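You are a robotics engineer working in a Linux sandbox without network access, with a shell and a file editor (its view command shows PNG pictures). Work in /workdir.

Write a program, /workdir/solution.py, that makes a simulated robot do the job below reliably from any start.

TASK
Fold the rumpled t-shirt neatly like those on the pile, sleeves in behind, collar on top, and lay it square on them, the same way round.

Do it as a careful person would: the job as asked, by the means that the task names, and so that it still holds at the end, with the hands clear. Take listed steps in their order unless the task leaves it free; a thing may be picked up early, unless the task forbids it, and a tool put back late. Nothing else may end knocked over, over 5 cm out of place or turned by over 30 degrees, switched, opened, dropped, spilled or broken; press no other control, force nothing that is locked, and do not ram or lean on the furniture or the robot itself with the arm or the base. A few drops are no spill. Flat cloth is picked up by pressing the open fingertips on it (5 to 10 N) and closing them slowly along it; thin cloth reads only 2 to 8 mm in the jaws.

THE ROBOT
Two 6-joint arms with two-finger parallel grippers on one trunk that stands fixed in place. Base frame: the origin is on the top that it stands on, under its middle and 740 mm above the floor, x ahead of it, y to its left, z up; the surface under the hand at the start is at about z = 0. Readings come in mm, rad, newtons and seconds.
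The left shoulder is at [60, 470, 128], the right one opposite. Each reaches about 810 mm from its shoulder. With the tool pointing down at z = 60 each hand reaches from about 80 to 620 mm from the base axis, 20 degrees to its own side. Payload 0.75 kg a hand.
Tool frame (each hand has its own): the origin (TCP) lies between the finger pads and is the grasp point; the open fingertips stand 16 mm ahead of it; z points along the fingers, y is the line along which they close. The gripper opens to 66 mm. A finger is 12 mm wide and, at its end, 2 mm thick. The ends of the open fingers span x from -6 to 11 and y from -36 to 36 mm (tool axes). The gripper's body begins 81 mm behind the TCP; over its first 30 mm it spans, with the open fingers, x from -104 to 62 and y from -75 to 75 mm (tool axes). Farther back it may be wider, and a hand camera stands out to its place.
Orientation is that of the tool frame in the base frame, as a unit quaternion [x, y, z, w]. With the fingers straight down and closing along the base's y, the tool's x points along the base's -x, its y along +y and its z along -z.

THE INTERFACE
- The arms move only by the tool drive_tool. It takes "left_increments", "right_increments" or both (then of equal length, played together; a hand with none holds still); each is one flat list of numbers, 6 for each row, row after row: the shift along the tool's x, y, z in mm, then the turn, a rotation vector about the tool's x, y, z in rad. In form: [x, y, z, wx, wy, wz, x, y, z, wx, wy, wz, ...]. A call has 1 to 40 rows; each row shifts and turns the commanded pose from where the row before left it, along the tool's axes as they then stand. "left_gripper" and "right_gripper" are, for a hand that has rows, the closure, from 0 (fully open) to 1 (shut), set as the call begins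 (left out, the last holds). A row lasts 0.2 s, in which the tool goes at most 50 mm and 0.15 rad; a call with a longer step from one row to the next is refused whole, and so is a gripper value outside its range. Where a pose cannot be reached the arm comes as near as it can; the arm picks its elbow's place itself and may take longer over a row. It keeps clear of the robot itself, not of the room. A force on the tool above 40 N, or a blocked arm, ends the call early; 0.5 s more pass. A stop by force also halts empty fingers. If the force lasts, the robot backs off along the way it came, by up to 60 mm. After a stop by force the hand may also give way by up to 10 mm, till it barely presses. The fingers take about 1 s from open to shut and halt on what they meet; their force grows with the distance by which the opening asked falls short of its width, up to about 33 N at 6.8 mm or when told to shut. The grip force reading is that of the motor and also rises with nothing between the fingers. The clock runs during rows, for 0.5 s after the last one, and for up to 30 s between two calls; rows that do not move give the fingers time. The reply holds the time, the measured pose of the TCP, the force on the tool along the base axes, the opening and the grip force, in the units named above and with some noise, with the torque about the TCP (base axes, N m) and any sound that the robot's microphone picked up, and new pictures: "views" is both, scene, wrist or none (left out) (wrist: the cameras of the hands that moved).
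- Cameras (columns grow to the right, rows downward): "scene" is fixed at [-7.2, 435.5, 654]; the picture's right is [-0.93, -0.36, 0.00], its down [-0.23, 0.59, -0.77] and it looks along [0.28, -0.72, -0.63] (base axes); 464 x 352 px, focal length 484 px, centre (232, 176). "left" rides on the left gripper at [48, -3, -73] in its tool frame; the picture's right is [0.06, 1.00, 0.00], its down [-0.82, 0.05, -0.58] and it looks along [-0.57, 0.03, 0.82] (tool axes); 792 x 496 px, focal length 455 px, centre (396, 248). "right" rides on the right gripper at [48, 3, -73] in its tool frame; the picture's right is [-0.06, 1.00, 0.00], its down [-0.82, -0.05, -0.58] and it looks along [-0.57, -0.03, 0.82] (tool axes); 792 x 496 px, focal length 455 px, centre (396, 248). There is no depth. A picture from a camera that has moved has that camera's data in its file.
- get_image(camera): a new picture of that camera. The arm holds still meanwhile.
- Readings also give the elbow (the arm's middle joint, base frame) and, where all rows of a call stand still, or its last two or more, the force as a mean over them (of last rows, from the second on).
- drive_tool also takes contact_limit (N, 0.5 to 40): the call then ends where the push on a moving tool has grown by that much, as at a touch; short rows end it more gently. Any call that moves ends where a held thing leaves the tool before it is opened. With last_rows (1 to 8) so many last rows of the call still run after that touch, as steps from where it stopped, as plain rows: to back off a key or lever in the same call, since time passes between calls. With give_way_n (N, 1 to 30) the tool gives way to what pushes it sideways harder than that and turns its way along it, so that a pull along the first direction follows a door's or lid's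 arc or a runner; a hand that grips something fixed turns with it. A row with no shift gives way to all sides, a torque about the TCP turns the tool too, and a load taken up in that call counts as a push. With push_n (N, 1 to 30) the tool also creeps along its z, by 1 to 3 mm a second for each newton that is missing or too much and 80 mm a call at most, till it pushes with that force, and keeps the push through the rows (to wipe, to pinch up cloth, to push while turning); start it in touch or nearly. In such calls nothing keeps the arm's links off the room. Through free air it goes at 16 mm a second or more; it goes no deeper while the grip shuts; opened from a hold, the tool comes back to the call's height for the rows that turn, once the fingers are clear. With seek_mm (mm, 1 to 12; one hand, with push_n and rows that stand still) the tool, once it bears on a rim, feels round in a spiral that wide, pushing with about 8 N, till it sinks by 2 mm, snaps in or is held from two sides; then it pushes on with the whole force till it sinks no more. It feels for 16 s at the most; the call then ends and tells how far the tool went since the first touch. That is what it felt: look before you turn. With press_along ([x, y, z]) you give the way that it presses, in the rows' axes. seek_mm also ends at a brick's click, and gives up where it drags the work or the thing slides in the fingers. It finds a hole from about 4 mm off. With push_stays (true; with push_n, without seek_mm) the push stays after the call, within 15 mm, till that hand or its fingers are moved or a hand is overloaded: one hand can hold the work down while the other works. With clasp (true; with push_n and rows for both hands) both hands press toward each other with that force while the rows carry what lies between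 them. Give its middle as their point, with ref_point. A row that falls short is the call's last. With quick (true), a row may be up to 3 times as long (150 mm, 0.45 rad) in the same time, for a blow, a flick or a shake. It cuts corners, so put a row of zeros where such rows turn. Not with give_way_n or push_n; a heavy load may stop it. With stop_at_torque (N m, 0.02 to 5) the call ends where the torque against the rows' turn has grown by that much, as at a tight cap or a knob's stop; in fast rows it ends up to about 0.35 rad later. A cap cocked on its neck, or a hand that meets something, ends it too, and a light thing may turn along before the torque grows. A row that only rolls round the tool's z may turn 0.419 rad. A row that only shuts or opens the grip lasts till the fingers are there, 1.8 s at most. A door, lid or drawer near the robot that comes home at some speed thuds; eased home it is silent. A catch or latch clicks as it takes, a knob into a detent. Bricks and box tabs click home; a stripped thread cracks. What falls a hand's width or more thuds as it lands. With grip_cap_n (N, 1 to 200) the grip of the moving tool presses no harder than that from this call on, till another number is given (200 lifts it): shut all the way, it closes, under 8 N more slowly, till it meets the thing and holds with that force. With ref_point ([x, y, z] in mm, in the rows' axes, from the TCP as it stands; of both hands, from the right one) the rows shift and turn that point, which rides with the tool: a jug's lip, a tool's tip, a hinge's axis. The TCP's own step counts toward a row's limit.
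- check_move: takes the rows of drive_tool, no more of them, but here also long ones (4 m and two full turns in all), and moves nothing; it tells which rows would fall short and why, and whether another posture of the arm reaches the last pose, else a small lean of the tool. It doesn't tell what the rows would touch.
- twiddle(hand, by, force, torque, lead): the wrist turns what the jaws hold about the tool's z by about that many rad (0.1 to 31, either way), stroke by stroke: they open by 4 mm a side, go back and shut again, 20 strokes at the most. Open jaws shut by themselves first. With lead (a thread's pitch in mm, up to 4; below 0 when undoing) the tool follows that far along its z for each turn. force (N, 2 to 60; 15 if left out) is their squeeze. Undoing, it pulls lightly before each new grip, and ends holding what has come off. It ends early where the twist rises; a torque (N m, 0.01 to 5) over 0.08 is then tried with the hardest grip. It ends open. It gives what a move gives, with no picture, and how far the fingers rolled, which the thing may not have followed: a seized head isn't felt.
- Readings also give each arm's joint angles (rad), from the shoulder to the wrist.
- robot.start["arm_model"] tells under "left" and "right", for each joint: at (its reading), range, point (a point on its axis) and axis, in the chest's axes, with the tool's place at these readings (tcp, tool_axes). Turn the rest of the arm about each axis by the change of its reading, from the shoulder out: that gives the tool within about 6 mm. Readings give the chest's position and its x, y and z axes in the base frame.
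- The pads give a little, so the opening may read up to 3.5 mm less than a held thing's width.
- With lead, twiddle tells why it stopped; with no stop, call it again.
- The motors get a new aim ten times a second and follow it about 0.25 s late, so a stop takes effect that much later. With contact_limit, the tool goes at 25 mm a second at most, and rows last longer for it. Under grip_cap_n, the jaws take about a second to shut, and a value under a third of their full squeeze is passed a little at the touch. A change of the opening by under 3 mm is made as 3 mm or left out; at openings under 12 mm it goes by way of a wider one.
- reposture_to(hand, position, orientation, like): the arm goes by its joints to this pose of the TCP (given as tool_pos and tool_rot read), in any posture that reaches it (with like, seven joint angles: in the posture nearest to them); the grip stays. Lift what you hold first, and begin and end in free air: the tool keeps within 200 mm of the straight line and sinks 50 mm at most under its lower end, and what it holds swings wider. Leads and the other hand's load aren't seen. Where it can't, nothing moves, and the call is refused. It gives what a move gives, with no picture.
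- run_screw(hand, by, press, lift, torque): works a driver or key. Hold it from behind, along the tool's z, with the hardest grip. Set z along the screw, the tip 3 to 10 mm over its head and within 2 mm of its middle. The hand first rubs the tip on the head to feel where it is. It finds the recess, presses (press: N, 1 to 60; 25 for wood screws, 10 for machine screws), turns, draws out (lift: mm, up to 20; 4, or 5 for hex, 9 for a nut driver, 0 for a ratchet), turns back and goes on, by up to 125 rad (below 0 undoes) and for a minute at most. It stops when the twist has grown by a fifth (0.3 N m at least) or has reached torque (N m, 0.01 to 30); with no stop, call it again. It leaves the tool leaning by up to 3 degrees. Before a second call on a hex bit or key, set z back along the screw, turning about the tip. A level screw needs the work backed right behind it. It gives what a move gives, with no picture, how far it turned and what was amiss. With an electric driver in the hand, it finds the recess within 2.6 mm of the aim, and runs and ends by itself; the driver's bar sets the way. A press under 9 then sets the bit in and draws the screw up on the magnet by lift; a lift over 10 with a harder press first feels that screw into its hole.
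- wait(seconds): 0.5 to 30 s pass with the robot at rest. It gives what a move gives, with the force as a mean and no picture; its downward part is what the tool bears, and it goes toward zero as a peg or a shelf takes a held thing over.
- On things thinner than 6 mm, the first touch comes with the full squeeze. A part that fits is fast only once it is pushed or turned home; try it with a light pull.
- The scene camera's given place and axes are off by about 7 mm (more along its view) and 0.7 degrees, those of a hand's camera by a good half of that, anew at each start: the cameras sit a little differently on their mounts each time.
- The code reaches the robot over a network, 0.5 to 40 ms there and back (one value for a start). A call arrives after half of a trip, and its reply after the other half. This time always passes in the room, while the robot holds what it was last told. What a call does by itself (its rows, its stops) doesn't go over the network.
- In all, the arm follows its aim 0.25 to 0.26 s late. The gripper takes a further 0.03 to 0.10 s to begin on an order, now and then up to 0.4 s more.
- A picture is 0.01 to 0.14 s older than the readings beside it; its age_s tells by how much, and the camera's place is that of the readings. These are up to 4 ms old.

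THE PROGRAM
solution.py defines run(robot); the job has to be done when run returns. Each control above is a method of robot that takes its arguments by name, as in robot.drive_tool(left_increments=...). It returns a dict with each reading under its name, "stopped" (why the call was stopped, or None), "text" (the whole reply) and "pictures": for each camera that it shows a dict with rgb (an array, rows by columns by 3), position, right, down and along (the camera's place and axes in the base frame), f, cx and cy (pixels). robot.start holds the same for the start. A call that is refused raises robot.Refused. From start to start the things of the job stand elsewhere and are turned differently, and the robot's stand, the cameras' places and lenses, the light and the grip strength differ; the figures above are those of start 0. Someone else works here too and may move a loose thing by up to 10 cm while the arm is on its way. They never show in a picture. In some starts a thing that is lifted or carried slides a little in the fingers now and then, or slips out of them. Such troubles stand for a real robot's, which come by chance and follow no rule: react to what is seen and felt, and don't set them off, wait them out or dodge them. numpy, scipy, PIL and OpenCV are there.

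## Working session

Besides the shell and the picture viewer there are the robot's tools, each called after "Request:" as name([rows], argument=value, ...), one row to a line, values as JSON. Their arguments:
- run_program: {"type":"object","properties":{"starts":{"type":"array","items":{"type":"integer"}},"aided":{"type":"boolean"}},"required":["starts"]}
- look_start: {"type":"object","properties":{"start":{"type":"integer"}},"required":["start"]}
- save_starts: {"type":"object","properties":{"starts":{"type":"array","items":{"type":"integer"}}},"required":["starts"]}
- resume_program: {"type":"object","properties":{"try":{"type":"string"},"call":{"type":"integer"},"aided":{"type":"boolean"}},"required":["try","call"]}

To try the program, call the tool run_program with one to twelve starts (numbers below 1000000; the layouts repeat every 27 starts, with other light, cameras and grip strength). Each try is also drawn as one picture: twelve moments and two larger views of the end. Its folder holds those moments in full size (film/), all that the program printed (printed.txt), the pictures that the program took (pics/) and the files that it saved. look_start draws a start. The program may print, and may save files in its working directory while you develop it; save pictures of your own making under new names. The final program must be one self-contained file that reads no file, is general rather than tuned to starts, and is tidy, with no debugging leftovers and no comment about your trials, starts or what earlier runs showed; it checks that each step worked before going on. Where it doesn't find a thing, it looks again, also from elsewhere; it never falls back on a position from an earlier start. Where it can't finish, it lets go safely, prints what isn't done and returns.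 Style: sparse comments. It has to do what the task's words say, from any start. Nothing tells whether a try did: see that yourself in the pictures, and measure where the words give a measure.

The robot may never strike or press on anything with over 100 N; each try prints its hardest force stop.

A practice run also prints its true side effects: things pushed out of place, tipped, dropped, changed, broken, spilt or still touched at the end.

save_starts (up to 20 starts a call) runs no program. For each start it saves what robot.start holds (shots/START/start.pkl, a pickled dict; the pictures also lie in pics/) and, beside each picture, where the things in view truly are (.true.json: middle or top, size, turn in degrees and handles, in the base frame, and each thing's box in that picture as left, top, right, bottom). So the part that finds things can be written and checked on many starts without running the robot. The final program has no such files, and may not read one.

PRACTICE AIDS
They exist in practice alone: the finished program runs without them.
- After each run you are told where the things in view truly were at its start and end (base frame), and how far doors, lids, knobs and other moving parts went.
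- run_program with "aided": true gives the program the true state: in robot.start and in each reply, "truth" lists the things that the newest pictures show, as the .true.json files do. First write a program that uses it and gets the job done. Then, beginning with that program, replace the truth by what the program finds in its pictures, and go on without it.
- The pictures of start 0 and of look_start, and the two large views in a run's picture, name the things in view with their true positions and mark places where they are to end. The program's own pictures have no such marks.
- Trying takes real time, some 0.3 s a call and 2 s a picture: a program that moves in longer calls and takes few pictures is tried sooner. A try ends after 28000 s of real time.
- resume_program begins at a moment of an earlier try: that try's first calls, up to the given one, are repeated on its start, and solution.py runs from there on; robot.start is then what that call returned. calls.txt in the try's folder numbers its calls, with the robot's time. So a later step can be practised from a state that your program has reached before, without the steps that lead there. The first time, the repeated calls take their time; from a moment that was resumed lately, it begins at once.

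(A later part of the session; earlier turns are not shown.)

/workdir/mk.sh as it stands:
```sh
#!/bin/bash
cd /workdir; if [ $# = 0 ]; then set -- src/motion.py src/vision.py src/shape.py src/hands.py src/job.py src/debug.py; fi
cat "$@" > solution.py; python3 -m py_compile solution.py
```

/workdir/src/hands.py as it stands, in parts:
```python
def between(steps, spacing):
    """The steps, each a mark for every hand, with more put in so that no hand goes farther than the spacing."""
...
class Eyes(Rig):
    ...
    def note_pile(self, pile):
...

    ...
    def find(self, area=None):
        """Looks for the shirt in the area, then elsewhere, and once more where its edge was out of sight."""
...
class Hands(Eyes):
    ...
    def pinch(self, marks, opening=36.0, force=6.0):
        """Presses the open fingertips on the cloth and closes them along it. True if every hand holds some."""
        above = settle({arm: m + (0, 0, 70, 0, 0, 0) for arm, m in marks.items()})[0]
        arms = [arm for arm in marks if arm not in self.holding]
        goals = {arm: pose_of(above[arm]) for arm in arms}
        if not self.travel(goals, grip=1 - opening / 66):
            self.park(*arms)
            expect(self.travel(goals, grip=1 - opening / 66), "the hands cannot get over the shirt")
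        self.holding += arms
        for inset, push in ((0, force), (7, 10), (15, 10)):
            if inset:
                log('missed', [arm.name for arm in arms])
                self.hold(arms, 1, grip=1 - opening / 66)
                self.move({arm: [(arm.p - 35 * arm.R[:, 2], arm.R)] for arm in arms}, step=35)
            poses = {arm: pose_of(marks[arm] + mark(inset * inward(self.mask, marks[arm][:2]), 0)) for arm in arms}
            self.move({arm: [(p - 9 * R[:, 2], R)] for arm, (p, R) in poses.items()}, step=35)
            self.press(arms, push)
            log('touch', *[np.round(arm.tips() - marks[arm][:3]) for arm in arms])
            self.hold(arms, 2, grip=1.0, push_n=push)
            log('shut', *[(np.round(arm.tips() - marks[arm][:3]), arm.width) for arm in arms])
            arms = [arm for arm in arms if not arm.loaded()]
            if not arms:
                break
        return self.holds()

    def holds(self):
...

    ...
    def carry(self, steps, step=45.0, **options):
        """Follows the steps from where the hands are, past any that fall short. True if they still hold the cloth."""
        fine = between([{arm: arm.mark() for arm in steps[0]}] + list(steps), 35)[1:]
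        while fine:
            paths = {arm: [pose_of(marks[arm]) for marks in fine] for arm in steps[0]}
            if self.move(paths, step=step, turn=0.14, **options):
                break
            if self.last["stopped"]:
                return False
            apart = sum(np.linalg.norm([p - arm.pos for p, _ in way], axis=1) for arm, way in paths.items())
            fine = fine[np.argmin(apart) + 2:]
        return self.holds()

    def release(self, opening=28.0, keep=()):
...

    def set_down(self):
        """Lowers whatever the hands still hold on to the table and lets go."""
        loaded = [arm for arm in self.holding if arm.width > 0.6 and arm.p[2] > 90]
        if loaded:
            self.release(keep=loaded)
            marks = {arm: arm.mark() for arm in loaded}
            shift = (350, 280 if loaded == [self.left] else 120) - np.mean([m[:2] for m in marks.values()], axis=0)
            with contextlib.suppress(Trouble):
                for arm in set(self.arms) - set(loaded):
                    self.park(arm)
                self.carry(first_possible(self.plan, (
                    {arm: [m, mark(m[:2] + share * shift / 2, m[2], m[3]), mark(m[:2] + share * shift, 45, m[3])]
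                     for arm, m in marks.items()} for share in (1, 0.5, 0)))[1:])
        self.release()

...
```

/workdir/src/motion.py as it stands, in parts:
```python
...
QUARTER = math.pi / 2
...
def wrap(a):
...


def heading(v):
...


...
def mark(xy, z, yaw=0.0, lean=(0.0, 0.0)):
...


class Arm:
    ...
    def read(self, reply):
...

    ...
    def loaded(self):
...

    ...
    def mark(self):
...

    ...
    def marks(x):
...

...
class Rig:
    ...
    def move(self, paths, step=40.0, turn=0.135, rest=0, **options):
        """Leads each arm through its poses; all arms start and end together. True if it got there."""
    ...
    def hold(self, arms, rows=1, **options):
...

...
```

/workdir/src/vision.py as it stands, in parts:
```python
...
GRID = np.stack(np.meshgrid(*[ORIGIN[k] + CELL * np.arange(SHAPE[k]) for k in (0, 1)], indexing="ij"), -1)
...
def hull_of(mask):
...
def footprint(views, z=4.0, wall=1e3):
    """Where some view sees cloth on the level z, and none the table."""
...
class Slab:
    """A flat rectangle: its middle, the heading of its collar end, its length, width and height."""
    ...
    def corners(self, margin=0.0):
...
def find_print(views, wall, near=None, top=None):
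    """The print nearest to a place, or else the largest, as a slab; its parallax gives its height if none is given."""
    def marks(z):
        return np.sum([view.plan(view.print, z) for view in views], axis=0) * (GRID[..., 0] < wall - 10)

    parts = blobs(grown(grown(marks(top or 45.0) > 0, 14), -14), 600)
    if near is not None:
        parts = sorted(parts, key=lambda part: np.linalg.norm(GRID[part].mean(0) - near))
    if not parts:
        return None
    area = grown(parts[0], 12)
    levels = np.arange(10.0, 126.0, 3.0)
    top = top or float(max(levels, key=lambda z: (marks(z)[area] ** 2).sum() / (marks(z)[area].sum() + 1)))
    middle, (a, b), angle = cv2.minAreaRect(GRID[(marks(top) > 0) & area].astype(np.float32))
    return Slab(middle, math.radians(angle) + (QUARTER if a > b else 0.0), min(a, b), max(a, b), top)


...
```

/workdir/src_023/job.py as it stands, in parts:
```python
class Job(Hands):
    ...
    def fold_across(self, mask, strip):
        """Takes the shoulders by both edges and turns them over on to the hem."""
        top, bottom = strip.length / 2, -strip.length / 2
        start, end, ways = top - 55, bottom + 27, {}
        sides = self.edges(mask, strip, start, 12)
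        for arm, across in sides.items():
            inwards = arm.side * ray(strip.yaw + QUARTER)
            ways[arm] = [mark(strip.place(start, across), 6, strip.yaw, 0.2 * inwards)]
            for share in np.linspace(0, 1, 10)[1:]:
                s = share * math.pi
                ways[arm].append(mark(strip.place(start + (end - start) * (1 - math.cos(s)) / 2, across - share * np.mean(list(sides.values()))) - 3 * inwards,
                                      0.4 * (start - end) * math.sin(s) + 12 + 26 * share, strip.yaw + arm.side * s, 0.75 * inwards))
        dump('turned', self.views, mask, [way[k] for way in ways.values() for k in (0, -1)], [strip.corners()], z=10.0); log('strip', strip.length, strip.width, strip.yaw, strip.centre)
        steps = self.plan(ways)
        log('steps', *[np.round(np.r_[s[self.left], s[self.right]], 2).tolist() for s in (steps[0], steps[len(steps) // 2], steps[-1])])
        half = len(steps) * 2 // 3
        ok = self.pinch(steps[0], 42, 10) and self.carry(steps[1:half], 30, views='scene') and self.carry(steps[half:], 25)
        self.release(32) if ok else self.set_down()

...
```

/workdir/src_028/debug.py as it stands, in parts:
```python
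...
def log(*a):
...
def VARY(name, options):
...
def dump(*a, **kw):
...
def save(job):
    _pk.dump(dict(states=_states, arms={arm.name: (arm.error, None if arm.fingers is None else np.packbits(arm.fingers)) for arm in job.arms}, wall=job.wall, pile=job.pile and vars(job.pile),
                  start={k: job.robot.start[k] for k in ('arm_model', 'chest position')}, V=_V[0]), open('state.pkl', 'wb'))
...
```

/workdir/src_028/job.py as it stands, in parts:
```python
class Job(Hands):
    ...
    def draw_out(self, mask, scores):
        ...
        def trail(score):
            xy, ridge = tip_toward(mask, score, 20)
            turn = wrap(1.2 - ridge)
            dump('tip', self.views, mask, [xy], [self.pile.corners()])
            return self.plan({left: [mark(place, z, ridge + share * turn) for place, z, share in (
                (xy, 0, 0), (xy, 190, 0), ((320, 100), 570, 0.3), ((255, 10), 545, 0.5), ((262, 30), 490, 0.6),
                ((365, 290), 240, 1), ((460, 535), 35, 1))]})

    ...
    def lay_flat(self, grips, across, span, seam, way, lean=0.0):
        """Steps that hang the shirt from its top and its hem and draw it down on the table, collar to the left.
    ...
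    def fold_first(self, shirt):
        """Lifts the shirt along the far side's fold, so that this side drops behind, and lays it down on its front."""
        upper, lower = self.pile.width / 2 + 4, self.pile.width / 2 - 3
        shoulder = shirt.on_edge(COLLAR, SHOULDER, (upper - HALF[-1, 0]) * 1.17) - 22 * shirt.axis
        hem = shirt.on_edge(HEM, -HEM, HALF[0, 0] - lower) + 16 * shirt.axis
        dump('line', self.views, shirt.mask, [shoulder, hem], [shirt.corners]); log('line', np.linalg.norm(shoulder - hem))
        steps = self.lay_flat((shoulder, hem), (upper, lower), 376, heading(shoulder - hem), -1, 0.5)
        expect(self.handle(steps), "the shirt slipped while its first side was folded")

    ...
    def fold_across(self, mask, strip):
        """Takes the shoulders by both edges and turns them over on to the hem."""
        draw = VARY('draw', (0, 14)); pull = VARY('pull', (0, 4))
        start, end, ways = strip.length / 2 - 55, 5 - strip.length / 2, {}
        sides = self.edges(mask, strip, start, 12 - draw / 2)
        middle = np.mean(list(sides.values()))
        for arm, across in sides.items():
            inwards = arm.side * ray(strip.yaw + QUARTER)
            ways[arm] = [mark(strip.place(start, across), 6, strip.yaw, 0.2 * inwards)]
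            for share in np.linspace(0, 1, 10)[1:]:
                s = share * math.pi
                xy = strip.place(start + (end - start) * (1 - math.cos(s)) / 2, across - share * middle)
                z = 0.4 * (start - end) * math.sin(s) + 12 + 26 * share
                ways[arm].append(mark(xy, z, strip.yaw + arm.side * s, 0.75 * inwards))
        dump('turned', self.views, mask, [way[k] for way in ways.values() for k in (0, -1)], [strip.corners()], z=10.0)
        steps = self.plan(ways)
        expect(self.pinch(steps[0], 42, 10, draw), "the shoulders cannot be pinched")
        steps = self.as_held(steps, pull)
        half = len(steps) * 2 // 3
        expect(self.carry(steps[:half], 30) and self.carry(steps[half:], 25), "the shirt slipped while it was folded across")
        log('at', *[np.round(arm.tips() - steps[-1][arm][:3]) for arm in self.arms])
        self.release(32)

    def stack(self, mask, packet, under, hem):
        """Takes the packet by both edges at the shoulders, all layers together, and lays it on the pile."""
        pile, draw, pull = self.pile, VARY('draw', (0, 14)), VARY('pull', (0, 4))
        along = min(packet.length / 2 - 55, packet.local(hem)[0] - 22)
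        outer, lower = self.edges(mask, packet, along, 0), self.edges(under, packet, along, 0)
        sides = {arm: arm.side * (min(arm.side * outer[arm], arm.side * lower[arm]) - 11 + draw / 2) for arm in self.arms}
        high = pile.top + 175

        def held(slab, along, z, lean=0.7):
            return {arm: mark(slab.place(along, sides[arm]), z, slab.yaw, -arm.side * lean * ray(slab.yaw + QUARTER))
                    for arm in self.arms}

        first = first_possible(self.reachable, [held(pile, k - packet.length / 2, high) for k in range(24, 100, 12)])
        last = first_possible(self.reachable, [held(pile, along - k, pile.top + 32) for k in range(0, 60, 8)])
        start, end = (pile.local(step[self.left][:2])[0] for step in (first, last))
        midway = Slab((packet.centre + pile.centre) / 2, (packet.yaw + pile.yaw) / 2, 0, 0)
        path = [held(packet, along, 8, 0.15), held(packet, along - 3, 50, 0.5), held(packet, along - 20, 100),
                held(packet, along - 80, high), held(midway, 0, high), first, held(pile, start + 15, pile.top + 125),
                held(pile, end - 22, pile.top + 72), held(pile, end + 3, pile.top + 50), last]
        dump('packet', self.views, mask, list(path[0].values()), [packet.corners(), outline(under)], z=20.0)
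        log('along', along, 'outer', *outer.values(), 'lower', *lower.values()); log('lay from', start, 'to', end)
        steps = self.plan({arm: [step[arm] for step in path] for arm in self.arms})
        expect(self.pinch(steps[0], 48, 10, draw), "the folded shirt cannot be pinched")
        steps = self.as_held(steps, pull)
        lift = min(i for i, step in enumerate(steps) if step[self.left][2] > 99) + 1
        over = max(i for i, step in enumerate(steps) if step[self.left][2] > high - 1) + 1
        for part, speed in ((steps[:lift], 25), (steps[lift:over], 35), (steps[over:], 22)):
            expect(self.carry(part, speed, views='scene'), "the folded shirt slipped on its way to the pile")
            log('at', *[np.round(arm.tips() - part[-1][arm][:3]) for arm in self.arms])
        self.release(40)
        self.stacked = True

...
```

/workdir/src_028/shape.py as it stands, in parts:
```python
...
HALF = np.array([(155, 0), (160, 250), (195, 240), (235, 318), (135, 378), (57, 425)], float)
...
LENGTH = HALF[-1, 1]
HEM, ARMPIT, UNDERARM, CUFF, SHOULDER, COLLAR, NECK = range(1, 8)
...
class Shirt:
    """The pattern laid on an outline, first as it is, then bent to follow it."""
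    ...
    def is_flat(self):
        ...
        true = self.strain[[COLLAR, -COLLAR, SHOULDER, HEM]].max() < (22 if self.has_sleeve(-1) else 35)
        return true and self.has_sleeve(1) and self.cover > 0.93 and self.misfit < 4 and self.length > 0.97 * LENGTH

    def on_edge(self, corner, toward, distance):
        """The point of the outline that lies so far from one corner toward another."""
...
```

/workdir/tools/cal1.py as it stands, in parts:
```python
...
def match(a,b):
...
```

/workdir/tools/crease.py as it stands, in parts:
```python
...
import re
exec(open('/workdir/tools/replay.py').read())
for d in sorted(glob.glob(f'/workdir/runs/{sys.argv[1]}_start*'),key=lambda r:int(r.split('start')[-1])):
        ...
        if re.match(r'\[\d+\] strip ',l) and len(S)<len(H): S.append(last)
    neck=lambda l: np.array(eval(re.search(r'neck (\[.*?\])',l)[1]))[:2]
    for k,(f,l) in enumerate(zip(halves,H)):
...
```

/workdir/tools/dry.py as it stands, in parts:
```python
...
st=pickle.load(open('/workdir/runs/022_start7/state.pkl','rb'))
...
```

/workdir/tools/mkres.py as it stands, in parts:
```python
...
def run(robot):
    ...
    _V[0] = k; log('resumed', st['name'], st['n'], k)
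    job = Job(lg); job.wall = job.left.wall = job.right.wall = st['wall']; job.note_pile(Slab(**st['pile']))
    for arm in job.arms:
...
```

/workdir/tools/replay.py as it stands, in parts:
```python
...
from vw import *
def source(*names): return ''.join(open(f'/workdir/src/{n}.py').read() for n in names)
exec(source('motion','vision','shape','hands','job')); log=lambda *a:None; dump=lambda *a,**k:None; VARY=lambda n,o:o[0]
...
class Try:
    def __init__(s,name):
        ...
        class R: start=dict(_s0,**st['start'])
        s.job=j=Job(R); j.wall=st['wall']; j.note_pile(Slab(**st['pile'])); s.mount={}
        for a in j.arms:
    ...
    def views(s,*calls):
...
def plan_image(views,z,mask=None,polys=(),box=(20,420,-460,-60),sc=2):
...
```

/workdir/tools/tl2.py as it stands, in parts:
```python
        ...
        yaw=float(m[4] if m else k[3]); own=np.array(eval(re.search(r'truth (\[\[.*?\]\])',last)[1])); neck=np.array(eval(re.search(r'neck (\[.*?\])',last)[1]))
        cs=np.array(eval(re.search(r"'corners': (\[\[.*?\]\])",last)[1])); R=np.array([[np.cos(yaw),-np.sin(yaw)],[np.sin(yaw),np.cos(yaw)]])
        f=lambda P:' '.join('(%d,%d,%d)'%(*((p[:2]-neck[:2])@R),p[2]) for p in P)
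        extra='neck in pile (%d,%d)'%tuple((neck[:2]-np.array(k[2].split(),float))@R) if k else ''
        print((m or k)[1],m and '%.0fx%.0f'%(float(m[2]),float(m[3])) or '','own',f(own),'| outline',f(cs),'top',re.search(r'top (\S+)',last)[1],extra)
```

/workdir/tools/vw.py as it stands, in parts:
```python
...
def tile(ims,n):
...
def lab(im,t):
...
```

```bash
cd /workdir && cat > tools/ed.py <<'E'
def sub(f,a,b,n=1):
    s=open(f).read(); assert s.count(a)>=1,(f,a)
    assert n==0 or s.count(a)==n,(f,a,s.count(a))
    open(f,'w').write(s.replace(a,b))
def cut(f,a,b,new):
    s=open(f).read(); i=s.index(a); j=s.index(b,i+1) if b else len(s); open(f,'w').write(s[:i]+new+s[j:])
M,V,S,H,J,D=[f'/workdir/src/{n}.py' for n in ('motion','vision','shape','hands','job','debug')]
E
python3 - <<'E'
exec(open('/workdir/tools/ed.py').read())
sub(H,'''                self.hold(arms, 1, grip=1 - opening / 66)
                self.move({arm: [(arm.p - 35 * arm.R[:, 2], arm.R)] for arm in arms}, step=35)
''','''                self.move({arm: [(arm.p - 35 * arm.R[:, 2], arm.R)] for arm in arms}, step=35)
                self.hold(arms, 1, grip=1 - opening / 66)
''')
sub(H,'''        fine = between([{arm: arm.mark() for arm in steps[0]}] + list(steps), 35)[1:]
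''','''        fine, stops = between([{arm: arm.mark() for arm in steps[0]}] + list(steps), 35)[1:], 0
''')
sub(H,'''            if self.last["stopped"]:
                return False
''','''            stops += bool(self.last["stopped"])
            if stops > 1 or not self.holds():
                return False
''')
sub(H,'''loaded = [arm for arm in self.holding if arm.width > 0.6 and arm.p[2] > 90]''','''loaded = [arm for arm in self.holding if arm.loaded() and arm.p[2] > 90]''')
sub(S,'self.cover > 0.93 and self.misfit < 4 and self.length > 0.97 * LENGTH','self.cover > 0.97 and self.misfit < 3.2 and self.length > 0.975 * LENGTH')
sub(J,'''((365, 290), 240, 1), ((460, 535), 35, 1))]})''','''((365, 290), 240, 1), ((460, min(535, self.left_end - 45)), 35, 1))]})''')
sub(J,'upper, lower = self.pile.width / 2 + 4, self.pile.width / 2 - 3','upper, lower = self.pile.width / 2 + 4, self.pile.width / 2 + 4')
sub(J,'heading(shoulder - hem), -1, 0.5)','heading(shoulder - hem), -1, 0.4)')
sub(J,'''        draw = VARY('draw', (0, 14)); pull = VARY('pull', (0, 4))
''','''        pull = VARY('pull', (0, 4))
''')
sub(J,'start, 12 - draw / 2)','start, 12)')
sub(J,'42, 10, draw)','42, 9)')
sub(J,'''pile, draw, pull = self.pile, VARY('draw', (0, 14)), VARY('pull', (0, 4))''','''pile, pull = self.pile, VARY('pull', (0, 4))''')
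sub(J,' - 11 + draw / 2)',' - 11)')
sub(J,'48, 10, draw)','48, 10)')
sub(J,", views='scene')",")")
sub(D,'wall=job.wall,','wall=job.wall, ends=(job.left_end, job.right_end),')
sub('/workdir/tools/mkres.py',"job.note_pile(","job.left_end, job.right_end = st.get('ends', (640, -520)); job.note_pile(")
sub('/workdir/tools/replay.py',"j.note_pile(","j.left_end, j.right_end = st.get('ends', (640, -520)); j.note_pile(")
E
grep -n "find_wall\|\.wall *=" tools/dry.py tools/fake.py; grep -v truth runs/028_start88/log.txt | grep -E "#4[3-7]|#6[4-7] "; grep -v truth runs/028_start84/log.txt | grep -E "#6[3-7] "; for s in 83 86 91; do grep -v truth runs/028_start$s/log.txt | grep -B2 -m1 "\] strip" | cut -c1-100; done
```

```text
tools/dry.py:25:        s.wall=s.left.wall=s.right.wall=wall; s.note_pile(Slab(p['centre'][:2],yaw,219,181,37))
[124]   #43 n1 L[216, 372, 22] w27.5 Fz-0.7 R[209, 11, 19] w28.3 Fz0.7  
[126]   #44 n3 L[213, 371, 133] w27.5 Fz-5.0 R[203, 9, 115] w28.3 Fz-5.4  
[130]   #45 n16 L[280, 336, 496] w65.5 Fz-5.6 R[217, -15, 483] w66.1 Fz-5.8  
[132]   #46 n6 L[183, 69, 498] w65.5 Fz-13.0 R[140, -220, 502] w66.1 Fz10.2  
[136]   #47 n14 L[430, 386, 89] w35.5 Fz3.8 R[420, 6, 82] w36.0 Fz-2.5  
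[179]   #64 n3 L[214, 370, 135] w28.1 Fz-5.3 R[201, 13, 112] w27.9 Fz-3.8  
[183]   #65 n16 L[282, 336, 498] w66.1 Fz-5.4 R[217, -14, 478] w65.9 Fz-2.0  
[185]   #66 n6 L[188, 71, 503] w66.1 Fz-14.5 R[135, -226, 494] w65.9 Fz2.6  
[189]   #67 n13 L[464, 341, 91] w36.0 Fz3.9 R[401, -1, 78] w35.8 Fz-3.3  
[159]   #63 n1 L[170, 372, 21] w25.4 Fz16.6 R[154, 29, 19] w27.1 Fz10.7  
[160]   #64 n3 L[200, 347, 102] w28.1 Fz-5.8 R[164, 24, 109] w27.7 Fz-5.3  
[162]   #65 n9 L[323, 247, 491] w66.0 Fz0.1 R[237, 29, 487] w65.7 Fz-4.6  
[165]   #66 n7 L[255, -74, 399] w66.0 Fz-11.1 R[157, -247, 504] w65.7 Fz6.5  
[169]   #67 n15 L[365, 401, 84] w36.0 Fz-0.6 R[365, 31, 76] w35.6 Fz-3.1  
[168]   #63 n19 L[316, 293, 497] w66.0 Fz-10.2 R[211, 21, 487] w66.0 Fz1.0  
[168] unseen 0
[168] strip 427.27 168.3 1.6 [331.4873147  214.31702352] [166, 168, 172, 172, 172, 172, 172, 170, 16
[180]   #63 n18 L[297, 173, 504] w66.0 Fz-10.1 R[220, 6, 479] w66.0 Fz-5.1  
[180] unseen 0
[180] strip 425.45 167.7 1.63 [328.47574478 214.1070733 ] [172, 169, 171, 173, 173, 172, 169, 167, 1
[169]   #66 n18 L[367, 247, 509] w65.9 Fz-15.9 R[223, 12, 482] w65.9 Fz-6.2  
[169] unseen 0
[169] strip 425.24 169.85 1.66 [327.4385969  213.40064304] [183, 181, 179, 177, 177, 175, 172, 167, 
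```

```bash
cd /workdir && mkdir -p st && cat > st/hem.py <<'E'

def stage(job, k):
    shirt = Shirt(job.find(Slab((350, 210), QUARTER, 500, 400, 4.0)))
    upper, lower = job.pile.width / 2 + 4, job.pile.width / 2 - 3
    shoulder = shirt.on_edge(COLLAR, SHOULDER, (upper - HALF[-1, 0]) * 1.17) - 22 * shirt.axis
    hem = shirt.on_edge(HEM, -HEM, HALF[0, 0] - lower) + 16 * shirt.axis
    dump('line', job.views, shirt.mask, [shoulder, hem], [shirt.corners])
    steps = job.lay_flat((shoulder, hem), (upper, lower), 376, heading(shoulder - hem), -1, 0.4)
    if job.pinch(steps[0], OPEN, PUSH) and job.carry(steps[1:]): job.release()
    dump('half', job.views if job.find() is None else job.views, job.mask)
E
(echo "OPEN, PUSH = 36, 6"; cat st/hem.py) > /tmp/s.py; python3 tools/mkres.py /tmp/s.py 028_start88:44 028_start84:64
```

```text
(no output)
```

Request:
resume_program(try="028_start88", call=44, aided=true)

```text
start 88: the program ran to its end; ended at 159 s after 16 calls; force stops 0; side effects: none; picture: runs/029_start88/film.png
truly, at the start (base frame, mm): orange t-shirt middle [254.0, 144.0, 26.0], its own corners (two of the hem, then the upper outer ends) [[272.0, 139.0, 1.0], [235.0, 194.0, 1.0], [212.0, 229.0, 5.0], [324.0, 74.0, 1.0]], the middle of its top edge [248.0, 259.0, 1.0], 24% lying open; folded orange t-shirt middle [122.0, -178.0, 31.0], turned -83.0 degrees; folded orange t-shirt middle [135.0, -180.0, 10.0], turned -85.0 degrees
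truly, at the end (base frame, mm): orange t-shirt middle [374.0, 243.0, 6.0], its own corners (two of the hem, then the upper outer ends) [[499.0, 52.0, 2.0], [314.0, 16.0, 6.0], [382.0, 356.0, 11.0], [560.0, 343.0, 8.0]], the middle of its top edge [319.0, 427.0, 2.0], 76% lying open
```

```bash
cd /workdir; ls runs | tail -2; cat runs/029*/log.txt | grep -v truth | cut -c1-200
```

```text
028_start96
029_start88
[126] resumed 028_start88 44 0
[131]   #47 n16 L[260, 224, 496] w65.5 Fz-9.9 R[240, 15, 475] w66.1 Fz-4.3  
[131] unseen 0
[131] lay flat [95. 88.] 376 0.01 -1 272
[136]   #48 n16 L[430, 389, 84] w35.5 Fz4.3 R[421, 12, 79] w36.0 Fz-1.3  
[137]   #49 n2 L[431, 391, 25] w35.5 Fz3.2 R[422, 11, 20] w36.0 Fz3.6  
[138]   #50 n5 L[433, 390, 18] w35.6 Fz14.7 R[424, 13, 18] w36.0 Fz7.3  
[139]   #51 n2 L[432, 390, 18] w35.6 Fz10.8 R[424, 13, 18] w36.0 Fz8.5  
[139] touch [ 1. -0.  3.] [-1. -2.  3.]
[145]   #52 n2 L[432, 390, 18] w5.2 Fz10.4 R[425, 14, 18] w2.3 Fz8.3  
[145] shut (array([ 1., -0.,  3.]), 5.2) (array([ 0., -0.,  3.]), 2.3)
[151]   #53 n26 L[235, 390, 29] w3.2 Fz0.4 R[248, 11, 17] w2.2 Fz4.8  
[152]   #54 n1 L[235, 390, 28] w28.3 Fz-0.2 R[252, 11, 19] w27.0 Fz5.2  
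[153]   #55 n3 L[225, 385, 133] w28.3 Fz-5.1 R[233, 7, 112] w28.3 Fz-4.8  
[159]   #58 n19 L[279, 334, 490] w66.1 Fz-3.9 R[219, -14, 480] w66.1 Fz2.3  
[159] unseen 0
```

```bash
cd /workdir && (echo "OPEN, PUSH = 46, 10"; cat st/hem.py) > /tmp/s.py; python3 tools/mkres.py /tmp/s.py 028_start88:44 028_start84:64
```

```text
(no output)
```

Request:
resume_program(try="028_start88", call=44, aided=true)

```text
start 88: the program ran to its end; ended at 156 s after 16 calls; force stops 0; side effects: none; picture: runs/030_start88/film.png
truly, at the start (base frame, mm): orange t-shirt middle [254.0, 144.0, 26.0], its own corners (two of the hem, then the upper outer ends) [[272.0, 139.0, 1.0], [235.0, 194.0, 1.0], [212.0, 229.0, 5.0], [324.0, 74.0, 1.0]], the middle of its top edge [248.0, 259.0, 1.0], 24% lying open; folded orange t-shirt middle [122.0, -178.0, 31.0], turned -83.0 degrees; folded orange t-shirt middle [135.0, -180.0, 10.0], turned -85.0 degrees
truly, at the end (base frame, mm): orange t-shirt middle [352.0, 229.0, 5.0], its own corners (two of the hem, then the upper outer ends) [[477.0, 1.0, 2.0], [315.0, 1.0, 17.0], [380.0, 357.0, 11.0], [549.0, 341.0, 14.0]], the middle of its top edge [309.0, 423.0, 2.0], 72% lying open
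```

```bash
cd /workdir; cat runs/030*/log.txt | grep -v truth | sed -n 5,11p | cut -c1-200; (echo "OPEN, PUSH = 28, 6"; cat st/hem.py) > /tmp/s.py; python3 tools/mkres.py /tmp/s.py 028_start88:44 028_start84:64
```

```text
[135]   #48 n14 L[427, 390, 86] w45.5 Fz4.0 R[422, 13, 80] w46.1 Fz0.4  
[136]   #49 n2 L[427, 392, 25] w45.5 Fz3.1 R[422, 10, 19] w46.1 Fz2.7  
[138]   #50 n5 L[430, 392, 18] w46.1 Fz20.9 R[425, 14, 18] w46.1 Fz11.9  
[139]   #51 n2 L[430, 392, 18] w45.7 Fz13.0 R[425, 14, 18] w46.1 Fz13.3  
[139] touch [ 2. -1.  3.] [0. 0. 3.]
[141]   #52 n2 L[429, 392, 18] w3.4 Fz13.3 R[426, 16, 19] w3.6 Fz12.6  
[141] shut (array([ 1., -1.,  3.]), 3.4) (array([1., 2., 3.]), 3.6)
```

Request:
resume_program(try="028_start88", call=44, aided=true)

```text
start 88: the program ran to its end; ended at 158 s after 16 calls; force stops 0; side effects: none; picture: runs/031_start88/film.png
truly, at the start (base frame, mm): orange t-shirt middle [254.0, 144.0, 26.0], its own corners (two of the hem, then the upper outer ends) [[272.0, 139.0, 1.0], [235.0, 194.0, 1.0], [212.0, 229.0, 5.0], [324.0, 74.0, 1.0]], the middle of its top edge [248.0, 259.0, 1.0], 24% lying open; folded orange t-shirt middle [122.0, -178.0, 31.0], turned -83.0 degrees; folded orange t-shirt middle [135.0, -180.0, 10.0], turned -85.0 degrees
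truly, at the end (base frame, mm): orange t-shirt middle [380.0, 241.0, 6.0], its own corners (two of the hem, then the upper outer ends) [[502.0, 39.0, 3.0], [315.0, 14.0, 6.0], [385.0, 351.0, 10.0], [554.0, 339.0, 6.0]], the middle of its top edge [332.0, 422.0, 2.0], 76% lying open
```

```bash
cd /workdir; cat runs/031*/log.txt | grep -v truth | sed -n 5,12p | cut -c1-200; python3 tools/sheet2.py '03[01]' half all 70 640 -120 490 1.4 6; cp view/a.png view/b.png;  python3 tools/sheet2.py '0[23][019]' half 88 70 640 -120 490 1.4 6
```

```text
[135]   #48 n14 L[426, 388, 85] w27.5 Fz4.1 R[423, 12, 79] w28.1 Fz3.8  
[136]   #49 n2 L[427, 390, 25] w27.5 Fz3.1 R[423, 10, 20] w28.1 Fz2.6  
[138]   #50 n5 L[429, 390, 18] w27.5 Fz15.5 R[425, 13, 19] w28.1 Fz9.8  
[139]   #51 n2 L[429, 390, 18] w27.5 Fz10.5 R[425, 14, 18] w28.1 Fz8.5  
[139] touch [ 1. -1.  3.] [ 0. -1.  3.]
[144]   #52 n2 L[428, 390, 19] w3.2 Fz9.8 R[426, 14, 19] w2.5 Fz8.4  
[144] shut (array([ 0., -0.,  3.]), 3.2) (array([ 1., -0.,  3.]), 2.5)
[150]   #53 n26 L[235, 390, 27] w2.5 Fz-0.7 R[249, 11, 17] w2.3 Fz6.1  
2
3
```

View /workdir/view/a.png

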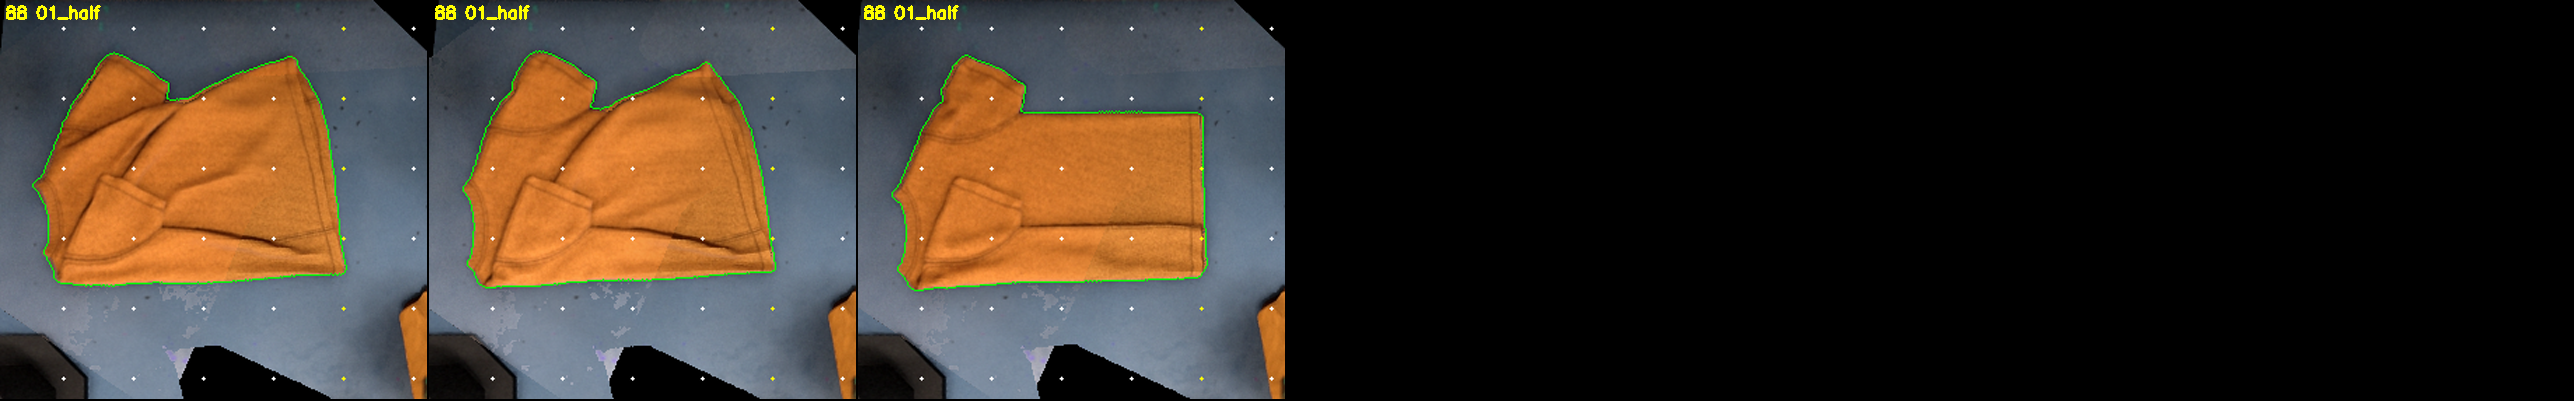

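```bash
cd /workdir && (echo "OPEN, PUSH = 36, 10"; cat st/hem.py) > /tmp/s.py; python3 tools/mkres.py /tmp/s.py 028_start88:44 028_start84:64
```

```text
(no output)
```

Request:
resume_program(try="028_start88", call=44, aided=true)

```text
start 88: the program ran to its end; ended at 159 s after 16 calls; force stops 0; side effects: none; picture: runs/032_start88/film.png
truly, at the start (base frame, mm): orange t-shirt middle [254.0, 144.0, 26.0], its own corners (two of the hem, then the upper outer ends) [[272.0, 139.0, 1.0], [235.0, 194.0, 1.0], [212.0, 229.0, 5.0], [324.0, 74.0, 1.0]], the middle of its top edge [248.0, 259.0, 1.0], 24% lying open; folded orange t-shirt middle [122.0, -178.0, 31.0], turned -83.0 degrees; folded orange t-shirt middle [135.0, -180.0, 10.0], turned -85.0 degrees
truly, at the end (base frame, mm): orange t-shirt middle [374.0, 243.0, 6.0], its own corners (two of the hem, then the upper outer ends) [[499.0, 60.0, 10.0], [319.0, 18.0, 5.0], [382.0, 358.0, 12.0], [559.0, 338.0, 8.0]], the middle of its top edge [320.0, 426.0, 2.0], 74% lying open
```

```bash
cd /workdir && cat runs/032*/log.txt | grep -v truth | sed -n 8,12p | cut -c1-200; (echo "OPEN, PUSH = 46, 6"; cat st/hem.py) > /tmp/s.py; python3 tools/mkres.py /tmp/s.py 028_start88:44 028_start84:64
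```

```text
[138]   #51 n2 L[431, 390, 18] w35.6 Fz14.3 R[424, 15, 18] w36.2 Fz12.8  
[138] touch [ 1. -1.  3.] [1. 1. 3.]
[144]   #52 n2 L[431, 390, 18] w5.9 Fz13.0 R[424, 16, 18] w4.3 Fz13.6  
[144] shut (array([ 1., -1.,  3.]), 5.9) (array([1., 2., 3.]), 4.3)
[150]   #53 n26 L[236, 390, 25] w3.1 Fz0.6 R[252, 13, 17] w2.2 Fz8.3  
```

Request:
resume_program(try="028_start88", call=44, aided=true)

```text
start 88: the program ran to its end; ended at 158 s after 16 calls; force stops 0; side effects: none; picture: runs/033_start88/film.png
truly, at the start (base frame, mm): orange t-shirt middle [254.0, 144.0, 26.0], its own corners (two of the hem, then the upper outer ends) [[272.0, 139.0, 1.0], [235.0, 194.0, 1.0], [212.0, 229.0, 5.0], [324.0, 74.0, 1.0]], the middle of its top edge [248.0, 259.0, 1.0], 24% lying open; folded orange t-shirt middle [122.0, -178.0, 31.0], turned -83.0 degrees; folded orange t-shirt middle [135.0, -180.0, 10.0], turned -85.0 degrees
truly, at the end (base frame, mm): orange t-shirt middle [348.0, 229.0, 5.0], its own corners (two of the hem, then the upper outer ends) [[473.0, 2.0, 2.0], [311.0, 2.0, 16.0], [376.0, 358.0, 11.0], [547.0, 343.0, 13.0]], the middle of its top edge [304.0, 423.0, 2.0], 73% lying open
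```

```bash
cd /workdir; cat runs/033*/log.txt | grep -v truth | sed -n 8,12p | cut -c1-200; grep -E "^ *5[0-3] " runs/033*/calls.txt | cut -c1-300
```

```text
[139]   #51 n2 L[429, 391, 18] w45.5 Fz11.2 R[425, 13, 19] w46.1 Fz8.8  
[139] touch [1. 0. 3.] [-0. -2.  3.]
[144]   #52 n2 L[428, 391, 18] w3.4 Fz10.1 R[426, 15, 19] w3.8 Fz13.1  
[144] shut (array([1., 0., 3.]), 3.4) (array([1., 0., 3.]), 3.8)
[150]   #53 n26 L[235, 390, 28] w3.4 Fz0.3 R[249, 12, 20] w3.4 Fz7.7  
50 135.1 s drive_tool
51 136.2 s drive_tool
52 137.7 s drive_tool
53 138.7 s drive_tool
```

```bash
cd /workdir && cat > tools/fin.py <<'E'
"""fin.py RUN : final checks against the true outline in the pile's frame (overhang front,left,rear,right beyond 229x189)"""
import sys,re,glob,numpy as np
for f in sorted(glob.glob(f'/workdir/runs/{sys.argv[1]}_start*/log.txt'),key=lambda r:int(r.split('start')[-1].split('/')[0])):
    last=None; L=open(f).read().split('\n')
    for i,l in enumerate(L):
        if 'truth' in l: last=l
        k=re.match(r'\[(\d+)\] pile \[(.*?)\] (\S+) (\S+) (\S+)',l)
        if not k: continue
        yaw=float(k[3]); c=np.array(k[2].split(),float); R=np.array([[np.cos(yaw),-np.sin(yaw)],[np.sin(yaw),np.cos(yaw)]])
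        cs=(np.array(eval(re.search(r"'corners': (\[\[.*?\]\])",last)[1]))[:,:2]-c)@R; neck=(np.array(eval(re.search(r'neck (\[.*?\])',last)[1]))[:2]-c)@R
        o=[cs[np.argmax(cs@v)] for v in ((1,1),(1,-1),(-1,-1),(-1,1))]; ideal=np.array([(1,1),(1,-1),(-1,-1),(-1,1)])*(114,94)
        d=(np.array(o)-ideal)*np.sign(ideal)
        rest=' '.join(re.sub(r'\s+',' ',re.sub(r'\[\d+\] (check the shirt|print)','',m)) for m in L[i+1:i+6] if re.match(r'\[\d+\] (check the shirt)',m))
        rest=re.sub(r"lies off the pile's middle|lies askew on the pile|hangs over the pile's edge",'|',rest)
        print(f.split('start')[-1].split('/')[0],'t',k[1],'corners out',' '.join('(%d,%d)'%tuple(x) for x in d),'neck off %d'%(neck[1]-(o[0][1]+o[1][1])/2),'top',re.search(r'top (\S+)',last)[1],rest)
E
python3 tools/fin.py 028
```

```text
24 t 241 corners out (-14,-23) (-17,6) (-8,17) (0,-9) neck off -1 top 89.0  | [13.38 -8.45] 22   | 0.02 0.16   | [13.06 9.29 1.76 34.22] 24 FAILS
25 t 235 corners out (-16,6) (-10,-20) (-13,-38) (-32,31) neck off -2 top 96.0  | [15.07 21.12] 22   | -0.06 0.16   | [11.06 37.47 3.93 57.32] 24 FAILS
81 t 270 corners out (-18,3) (8,-48) (-31,5) (-6,-15) neck off -8 top 90.0  | [ 8.78 -5.28] 22   | 0.3 0.16 FAILS
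82 t 421 corners out (-3,1) (0,-10) (-27,2) (-30,27) neck off 3 top 93.0  | [11.46 4.9 ] 22   | 0.11 0.16   | [20.26 36.26 -0.15 17.3 ] 24 FAILS
83 t 266 corners out (-12,-11) (3,-26) (-34,0) (-6,-17) neck off 10 top 89.0  | [10.08 -0.18] 22   | 0.14 0.16   | [10.05 1.04 2.32 15.12] 24 
86 t 289 corners out (-13,0) (-8,3) (-23,7) (-3,-21) neck off 29 top 85.0  | [10.28 -3.84] 22   | 0.18 0.16 FAILS  | [14.47 20.62 3.18 17.12] 24 
89 t 272 corners out (-23,0) (5,-24) (-16,21) (-3,-14) neck off -4 top 90.0  | [ 3.5 -8.81] 22   | 0.2 0.16 FAILS  | [14.4 21.27 10.78 29.2 ] 24 FAILS
91 t 263 corners out (-16,-6) (-7,-16) (-21,6) (-5,-14) neck off 1 top 86.0  | [ 7.22 -6.2 ] 22   | 0.2 0.16 FAILS  | [17.6 11.94 6.24 14.63] 24 
96 t 336 corners out (-5,-12) (-11,-3) (-3,-12) (-22,1) neck off 0 top 90.0  | [ 4.83 -12.96] 22   | -0.29 0.16 FAILS
```

```bash
cd /workdir && python3 - <<'E'
exec(open('/workdir/tools/ed.py').read())
sub(V,'''    middle, (a, b), angle = cv2.minAreaRect(GRID[(marks(top) > 0) & area].astype(np.float32))
    return Slab(middle, math.radians(angle) + (QUARTER if a > b else 0.0), min(a, b), max(a, b), top)
''','''    points = GRID[hull_of((marks(top) > 0) & area)]
    spreads, axes = np.linalg.eigh(np.cov(points.T))
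    return Slab(points.mean(0), heading(axes[:, 0]), *np.sqrt(12 * spreads), top)
''')
E
cat > /tmp/t.py <<'E'
exec(open('/workdir/tools/replay.py').read())
import re
ims=[]
for s in (24,25,81,82,83,86,89,91,96):
    T=Try(f'028_start{s}'); n=0; got={}
    for l in open(T.dir+'/log.txt'):
        m=re.search(r'#(\d+) ',l)
        if m: n=int(m[1])
        m=re.match(r'\[\d+\] packet (\S+) (\S+) (\S+)',l)
        if m: got['packet']=(n,float(m[3]))
        k=re.match(r'\[(\d+)\] pile \[(.*?)\] (\S+) (\S+) (\S+)',l)
        if k: got['pile']=(n,float(k[3]),np.array(k[2].split(),float)); break
    a=find_print(T.views(got['packet'][0]),T.job.wall,(450,50)); vs=T.views(got['pile'][0]); b=find_print(vs,T.job.wall,got['pile'][2])
    da,db=wrap(2*(a.yaw-got['packet'][1]))/2,wrap(2*(b.yaw-got['pile'][1]))/2
    print(s,'table %.2f %dx%d z%d'%(da,a.length,a.width,a.top),'pile %.2f %dx%d z%d'%(db,b.length,b.width,b.top),'diff %.2f'%(db-da),[np.round(v.place).tolist() for v in vs],got['pile'][2].round())
    pile=Slab(got['pile'][2],got['pile'][1],229,189); c=pile.centre
    m=footprint(vs,52,T.job.wall)
    ims.append(lab(plan_image(vs,b.top,m,[pile.corners(),b.corners()],box=(max(c[0]-170,-38),max(c[0]-170,-38)+340,c[1]-170,c[1]+170),sc=2)[:338,:338],str(s)))
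cv2.imwrite('view/a.png',tile(ims,5))
E
python3 /tmp/t.py
```

```text
Traceback (most recent call last):
  File "/tmp/t.py", line 14, in <module>
    da,db=wrap(2*(a.yaw-got['packet'][1]))/2,wrap(2*(b.yaw-got['pile'][1]))/2
                  ^^^^^
AttributeError: 'NoneType' object has no attribute 'yaw'
```

View /workdir/view/a.png

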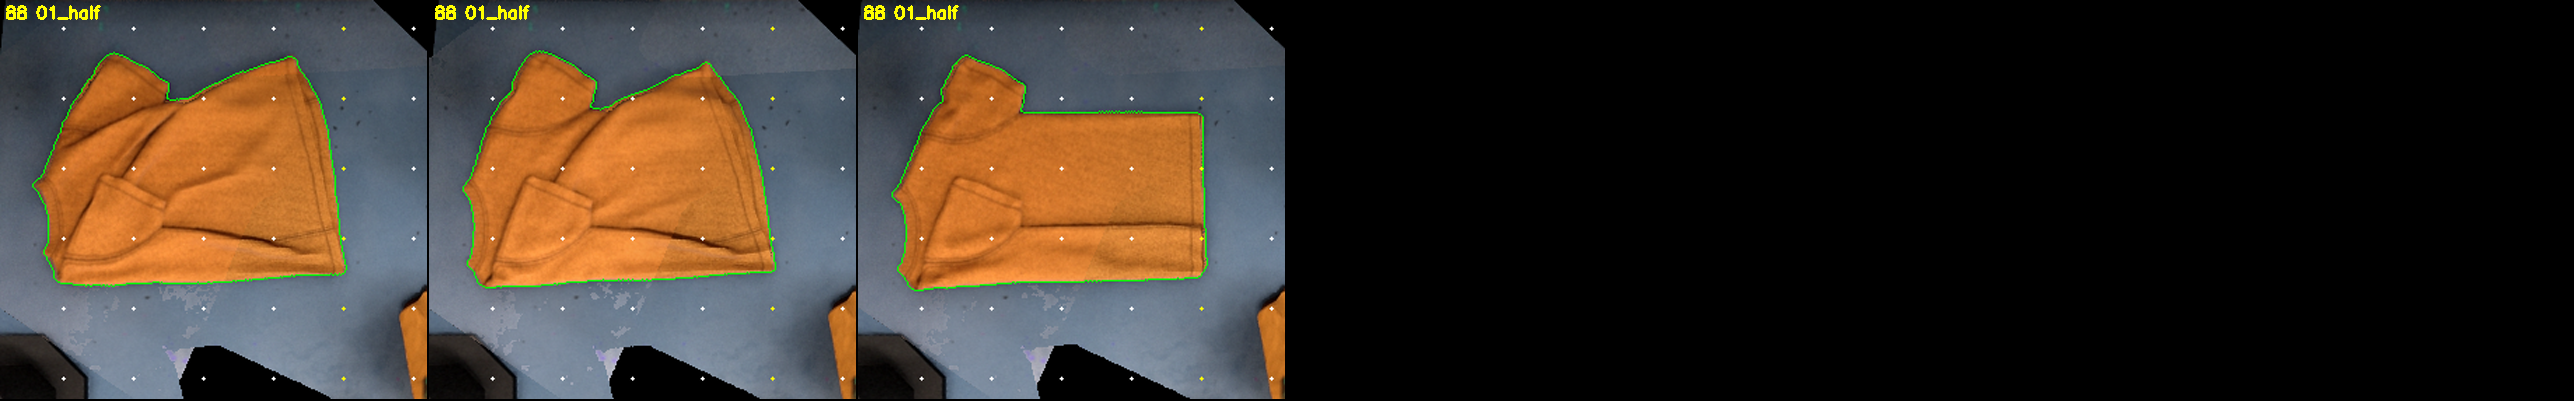

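```bash
cd /workdir && ls runs/028_start24/pics | grep png | tr '\n' ' '; grep -B3 -E "\] (packet|pile \[)" runs/028_start24/log.txt | grep '#' | cut -c1-60
```

```text
000_left.png 000_right.png 000_scene.png 004_left.png 004_right.png 006_left.png 006_right.png 007_left.png 007_right.png 009_left.png 009_right.png 011_left.png 011_right.png 022_right.png 034_left.png 034_right.png 047_left.png 047_right.png 060_left.png 060_right.png 062_left.png 062_right.png 074_left.png 074_right.png 085_left.png 085_right.png 096_left.png 096_right.png 108_left.png 108_right.png 109_left.png 109_right.png 116_scene.png 117_scene.png 118_scene.png 121_left.png 121_right.png [213]   #84 n6 L[334, 116, 487] w65.9 Fz2.7 R[308, -66, 481]
[241]   #95 n21 L[198, 44, 471] w65.9 Fz-7.4 R[121, -282, 48
```

```bash
cd /workdir && tail -3 runs/028_start24/calls.txt; cat runs/028_start24/pics/121_left.json | head -c 600; echo; cat > /tmp/t.py <<'E'
exec(open('/workdir/tools/replay.py').read())
import re
ims=[]
for s in (24,25,81,82,83,86,89,91,96):
    T=Try(f'028_start{s}'); n=0; got={}
    scenes=sorted(int(os.path.basename(f)[:3]) for f in glob.glob(T.dir+'/pics/*_scene.png'))[1:]
    for l in open(T.dir+'/log.txt'):
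        m=re.match(r'\[\d+\] packet (\S+) (\S+) (\S+)',l)
        if m: got['packet']=(max(c for c in T.calls if c<scenes[0]),float(m[3]))
        k=re.match(r'\[(\d+)\] pile \[(.*?)\] (\S+) (\S+) (\S+)',l)
        if k: got['pile']=(min(c for c in T.calls if c>scenes[0]),float(k[3]),np.array(k[2].split(),float)); break
    a=find_print(T.views(got['packet'][0]),T.job.wall,(450,50)); vs=T.views(got['pile'][0]); b=find_print(vs,T.job.wall,got['pile'][2])
    da,db=wrap(2*(a.yaw-got['packet'][1]))/2,wrap(2*(b.yaw-got['pile'][1]))/2
    print(s,'table %.2f %dx%d z%d'%(da,a.length,a.width,a.top),'pile %.2f %dx%d z%d'%(db,b.length,b.width,b.top),'diff %.2f'%(db-da),[np.round(v.place).tolist() for v in vs],got['pile'][2].round())
    pile=Slab(got['pile'][2],got['pile'][1],229,189); c=pile.centre
    m=footprint(vs,52,T.job.wall)
    ims.append(lab(plan_image(vs,b.top,m,[pile.corners(),b.corners()],box=(max(c[0]-170,-38),max(c[0]-170,-38)+340,c[1]-170,c[1]+170),sc=2)[:338,:338],str(s)))
cv2.imwrite('view/a.png',tile(ims,5))
E
python3 /tmp/t.py
```

```text
94 236.3 s drive_tool
95 241.3 s drive_tool
96 243.2 s drive_tool
{"position": [180.5, 55.4, 555.8], "right": [-0.9776, -0.1207, -0.1722], "down": [-0.1006, 0.9875, -0.1214], "along": [0.1847, -0.1013, -0.9776], "f": 454.9, "cx": 396.0, "cy": 248.0, "age_s": 0.046}
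24 table 0.07 66x122 z28 pile 0.01 65x122 z79 diff -0.06 [[183.0, 52.0, 569.0], [114.0, -275.0, 581.0]] [ 117. -224.]
25 table 0.14 65x121 z34 pile -0.01 60x123 z73 diff -0.15 [[175.0, 62.0, 558.0], [149.0, -245.0, 584.0]] [ 174. -216.]
81 table 0.20 70x116 z28 pile 0.32 65x118 z73 diff 0.12 [[181.0, 46.0, 569.0], [139.0, -209.0, 577.0]] [ 168. -274.]
82 table 0.09 67x125 z31 pile 0.06 68x134 z67 diff -0.04 [[234.0, -58.0, 463.0], [136.0, -238.0, 572.0]] [ 188. -200.]
83 table 0.20 69x119 z34 pile 0.18 68x132 z79 diff -0.02 [[212.0, -59.0, 452.0], [132.0, -225.0, 577.0]] [ 243. -206.]
86 table 0.15 64x127 z34 pile 0.20 64x129 z76 diff 0.06 [[229.0, -84.0, 450.0], [158.0, -273.0, 576.0]] [ 278. -335.]
89 table 0.21 66x116 z34 pile 0.22 67x120 z73 diff 0.01 [[197.0, 14.0, 565.0], [274.0, -222.0, 579.0]] [ 304. -290.]
91 table 0.12 66x114 z31 pile 0.20 69x124 z76 diff 0.07 [[181.0, 38.0, 575.0], [152.0, -297.0, 572.0]] [ 265. -270.]
96 table 0.07 66x122 z31 pile -0.28 79x140 z73 diff -0.35 [[233.0, -31.0, 480.0], [140.0, -218.0, 575.0]] [ 210. -181.]
```

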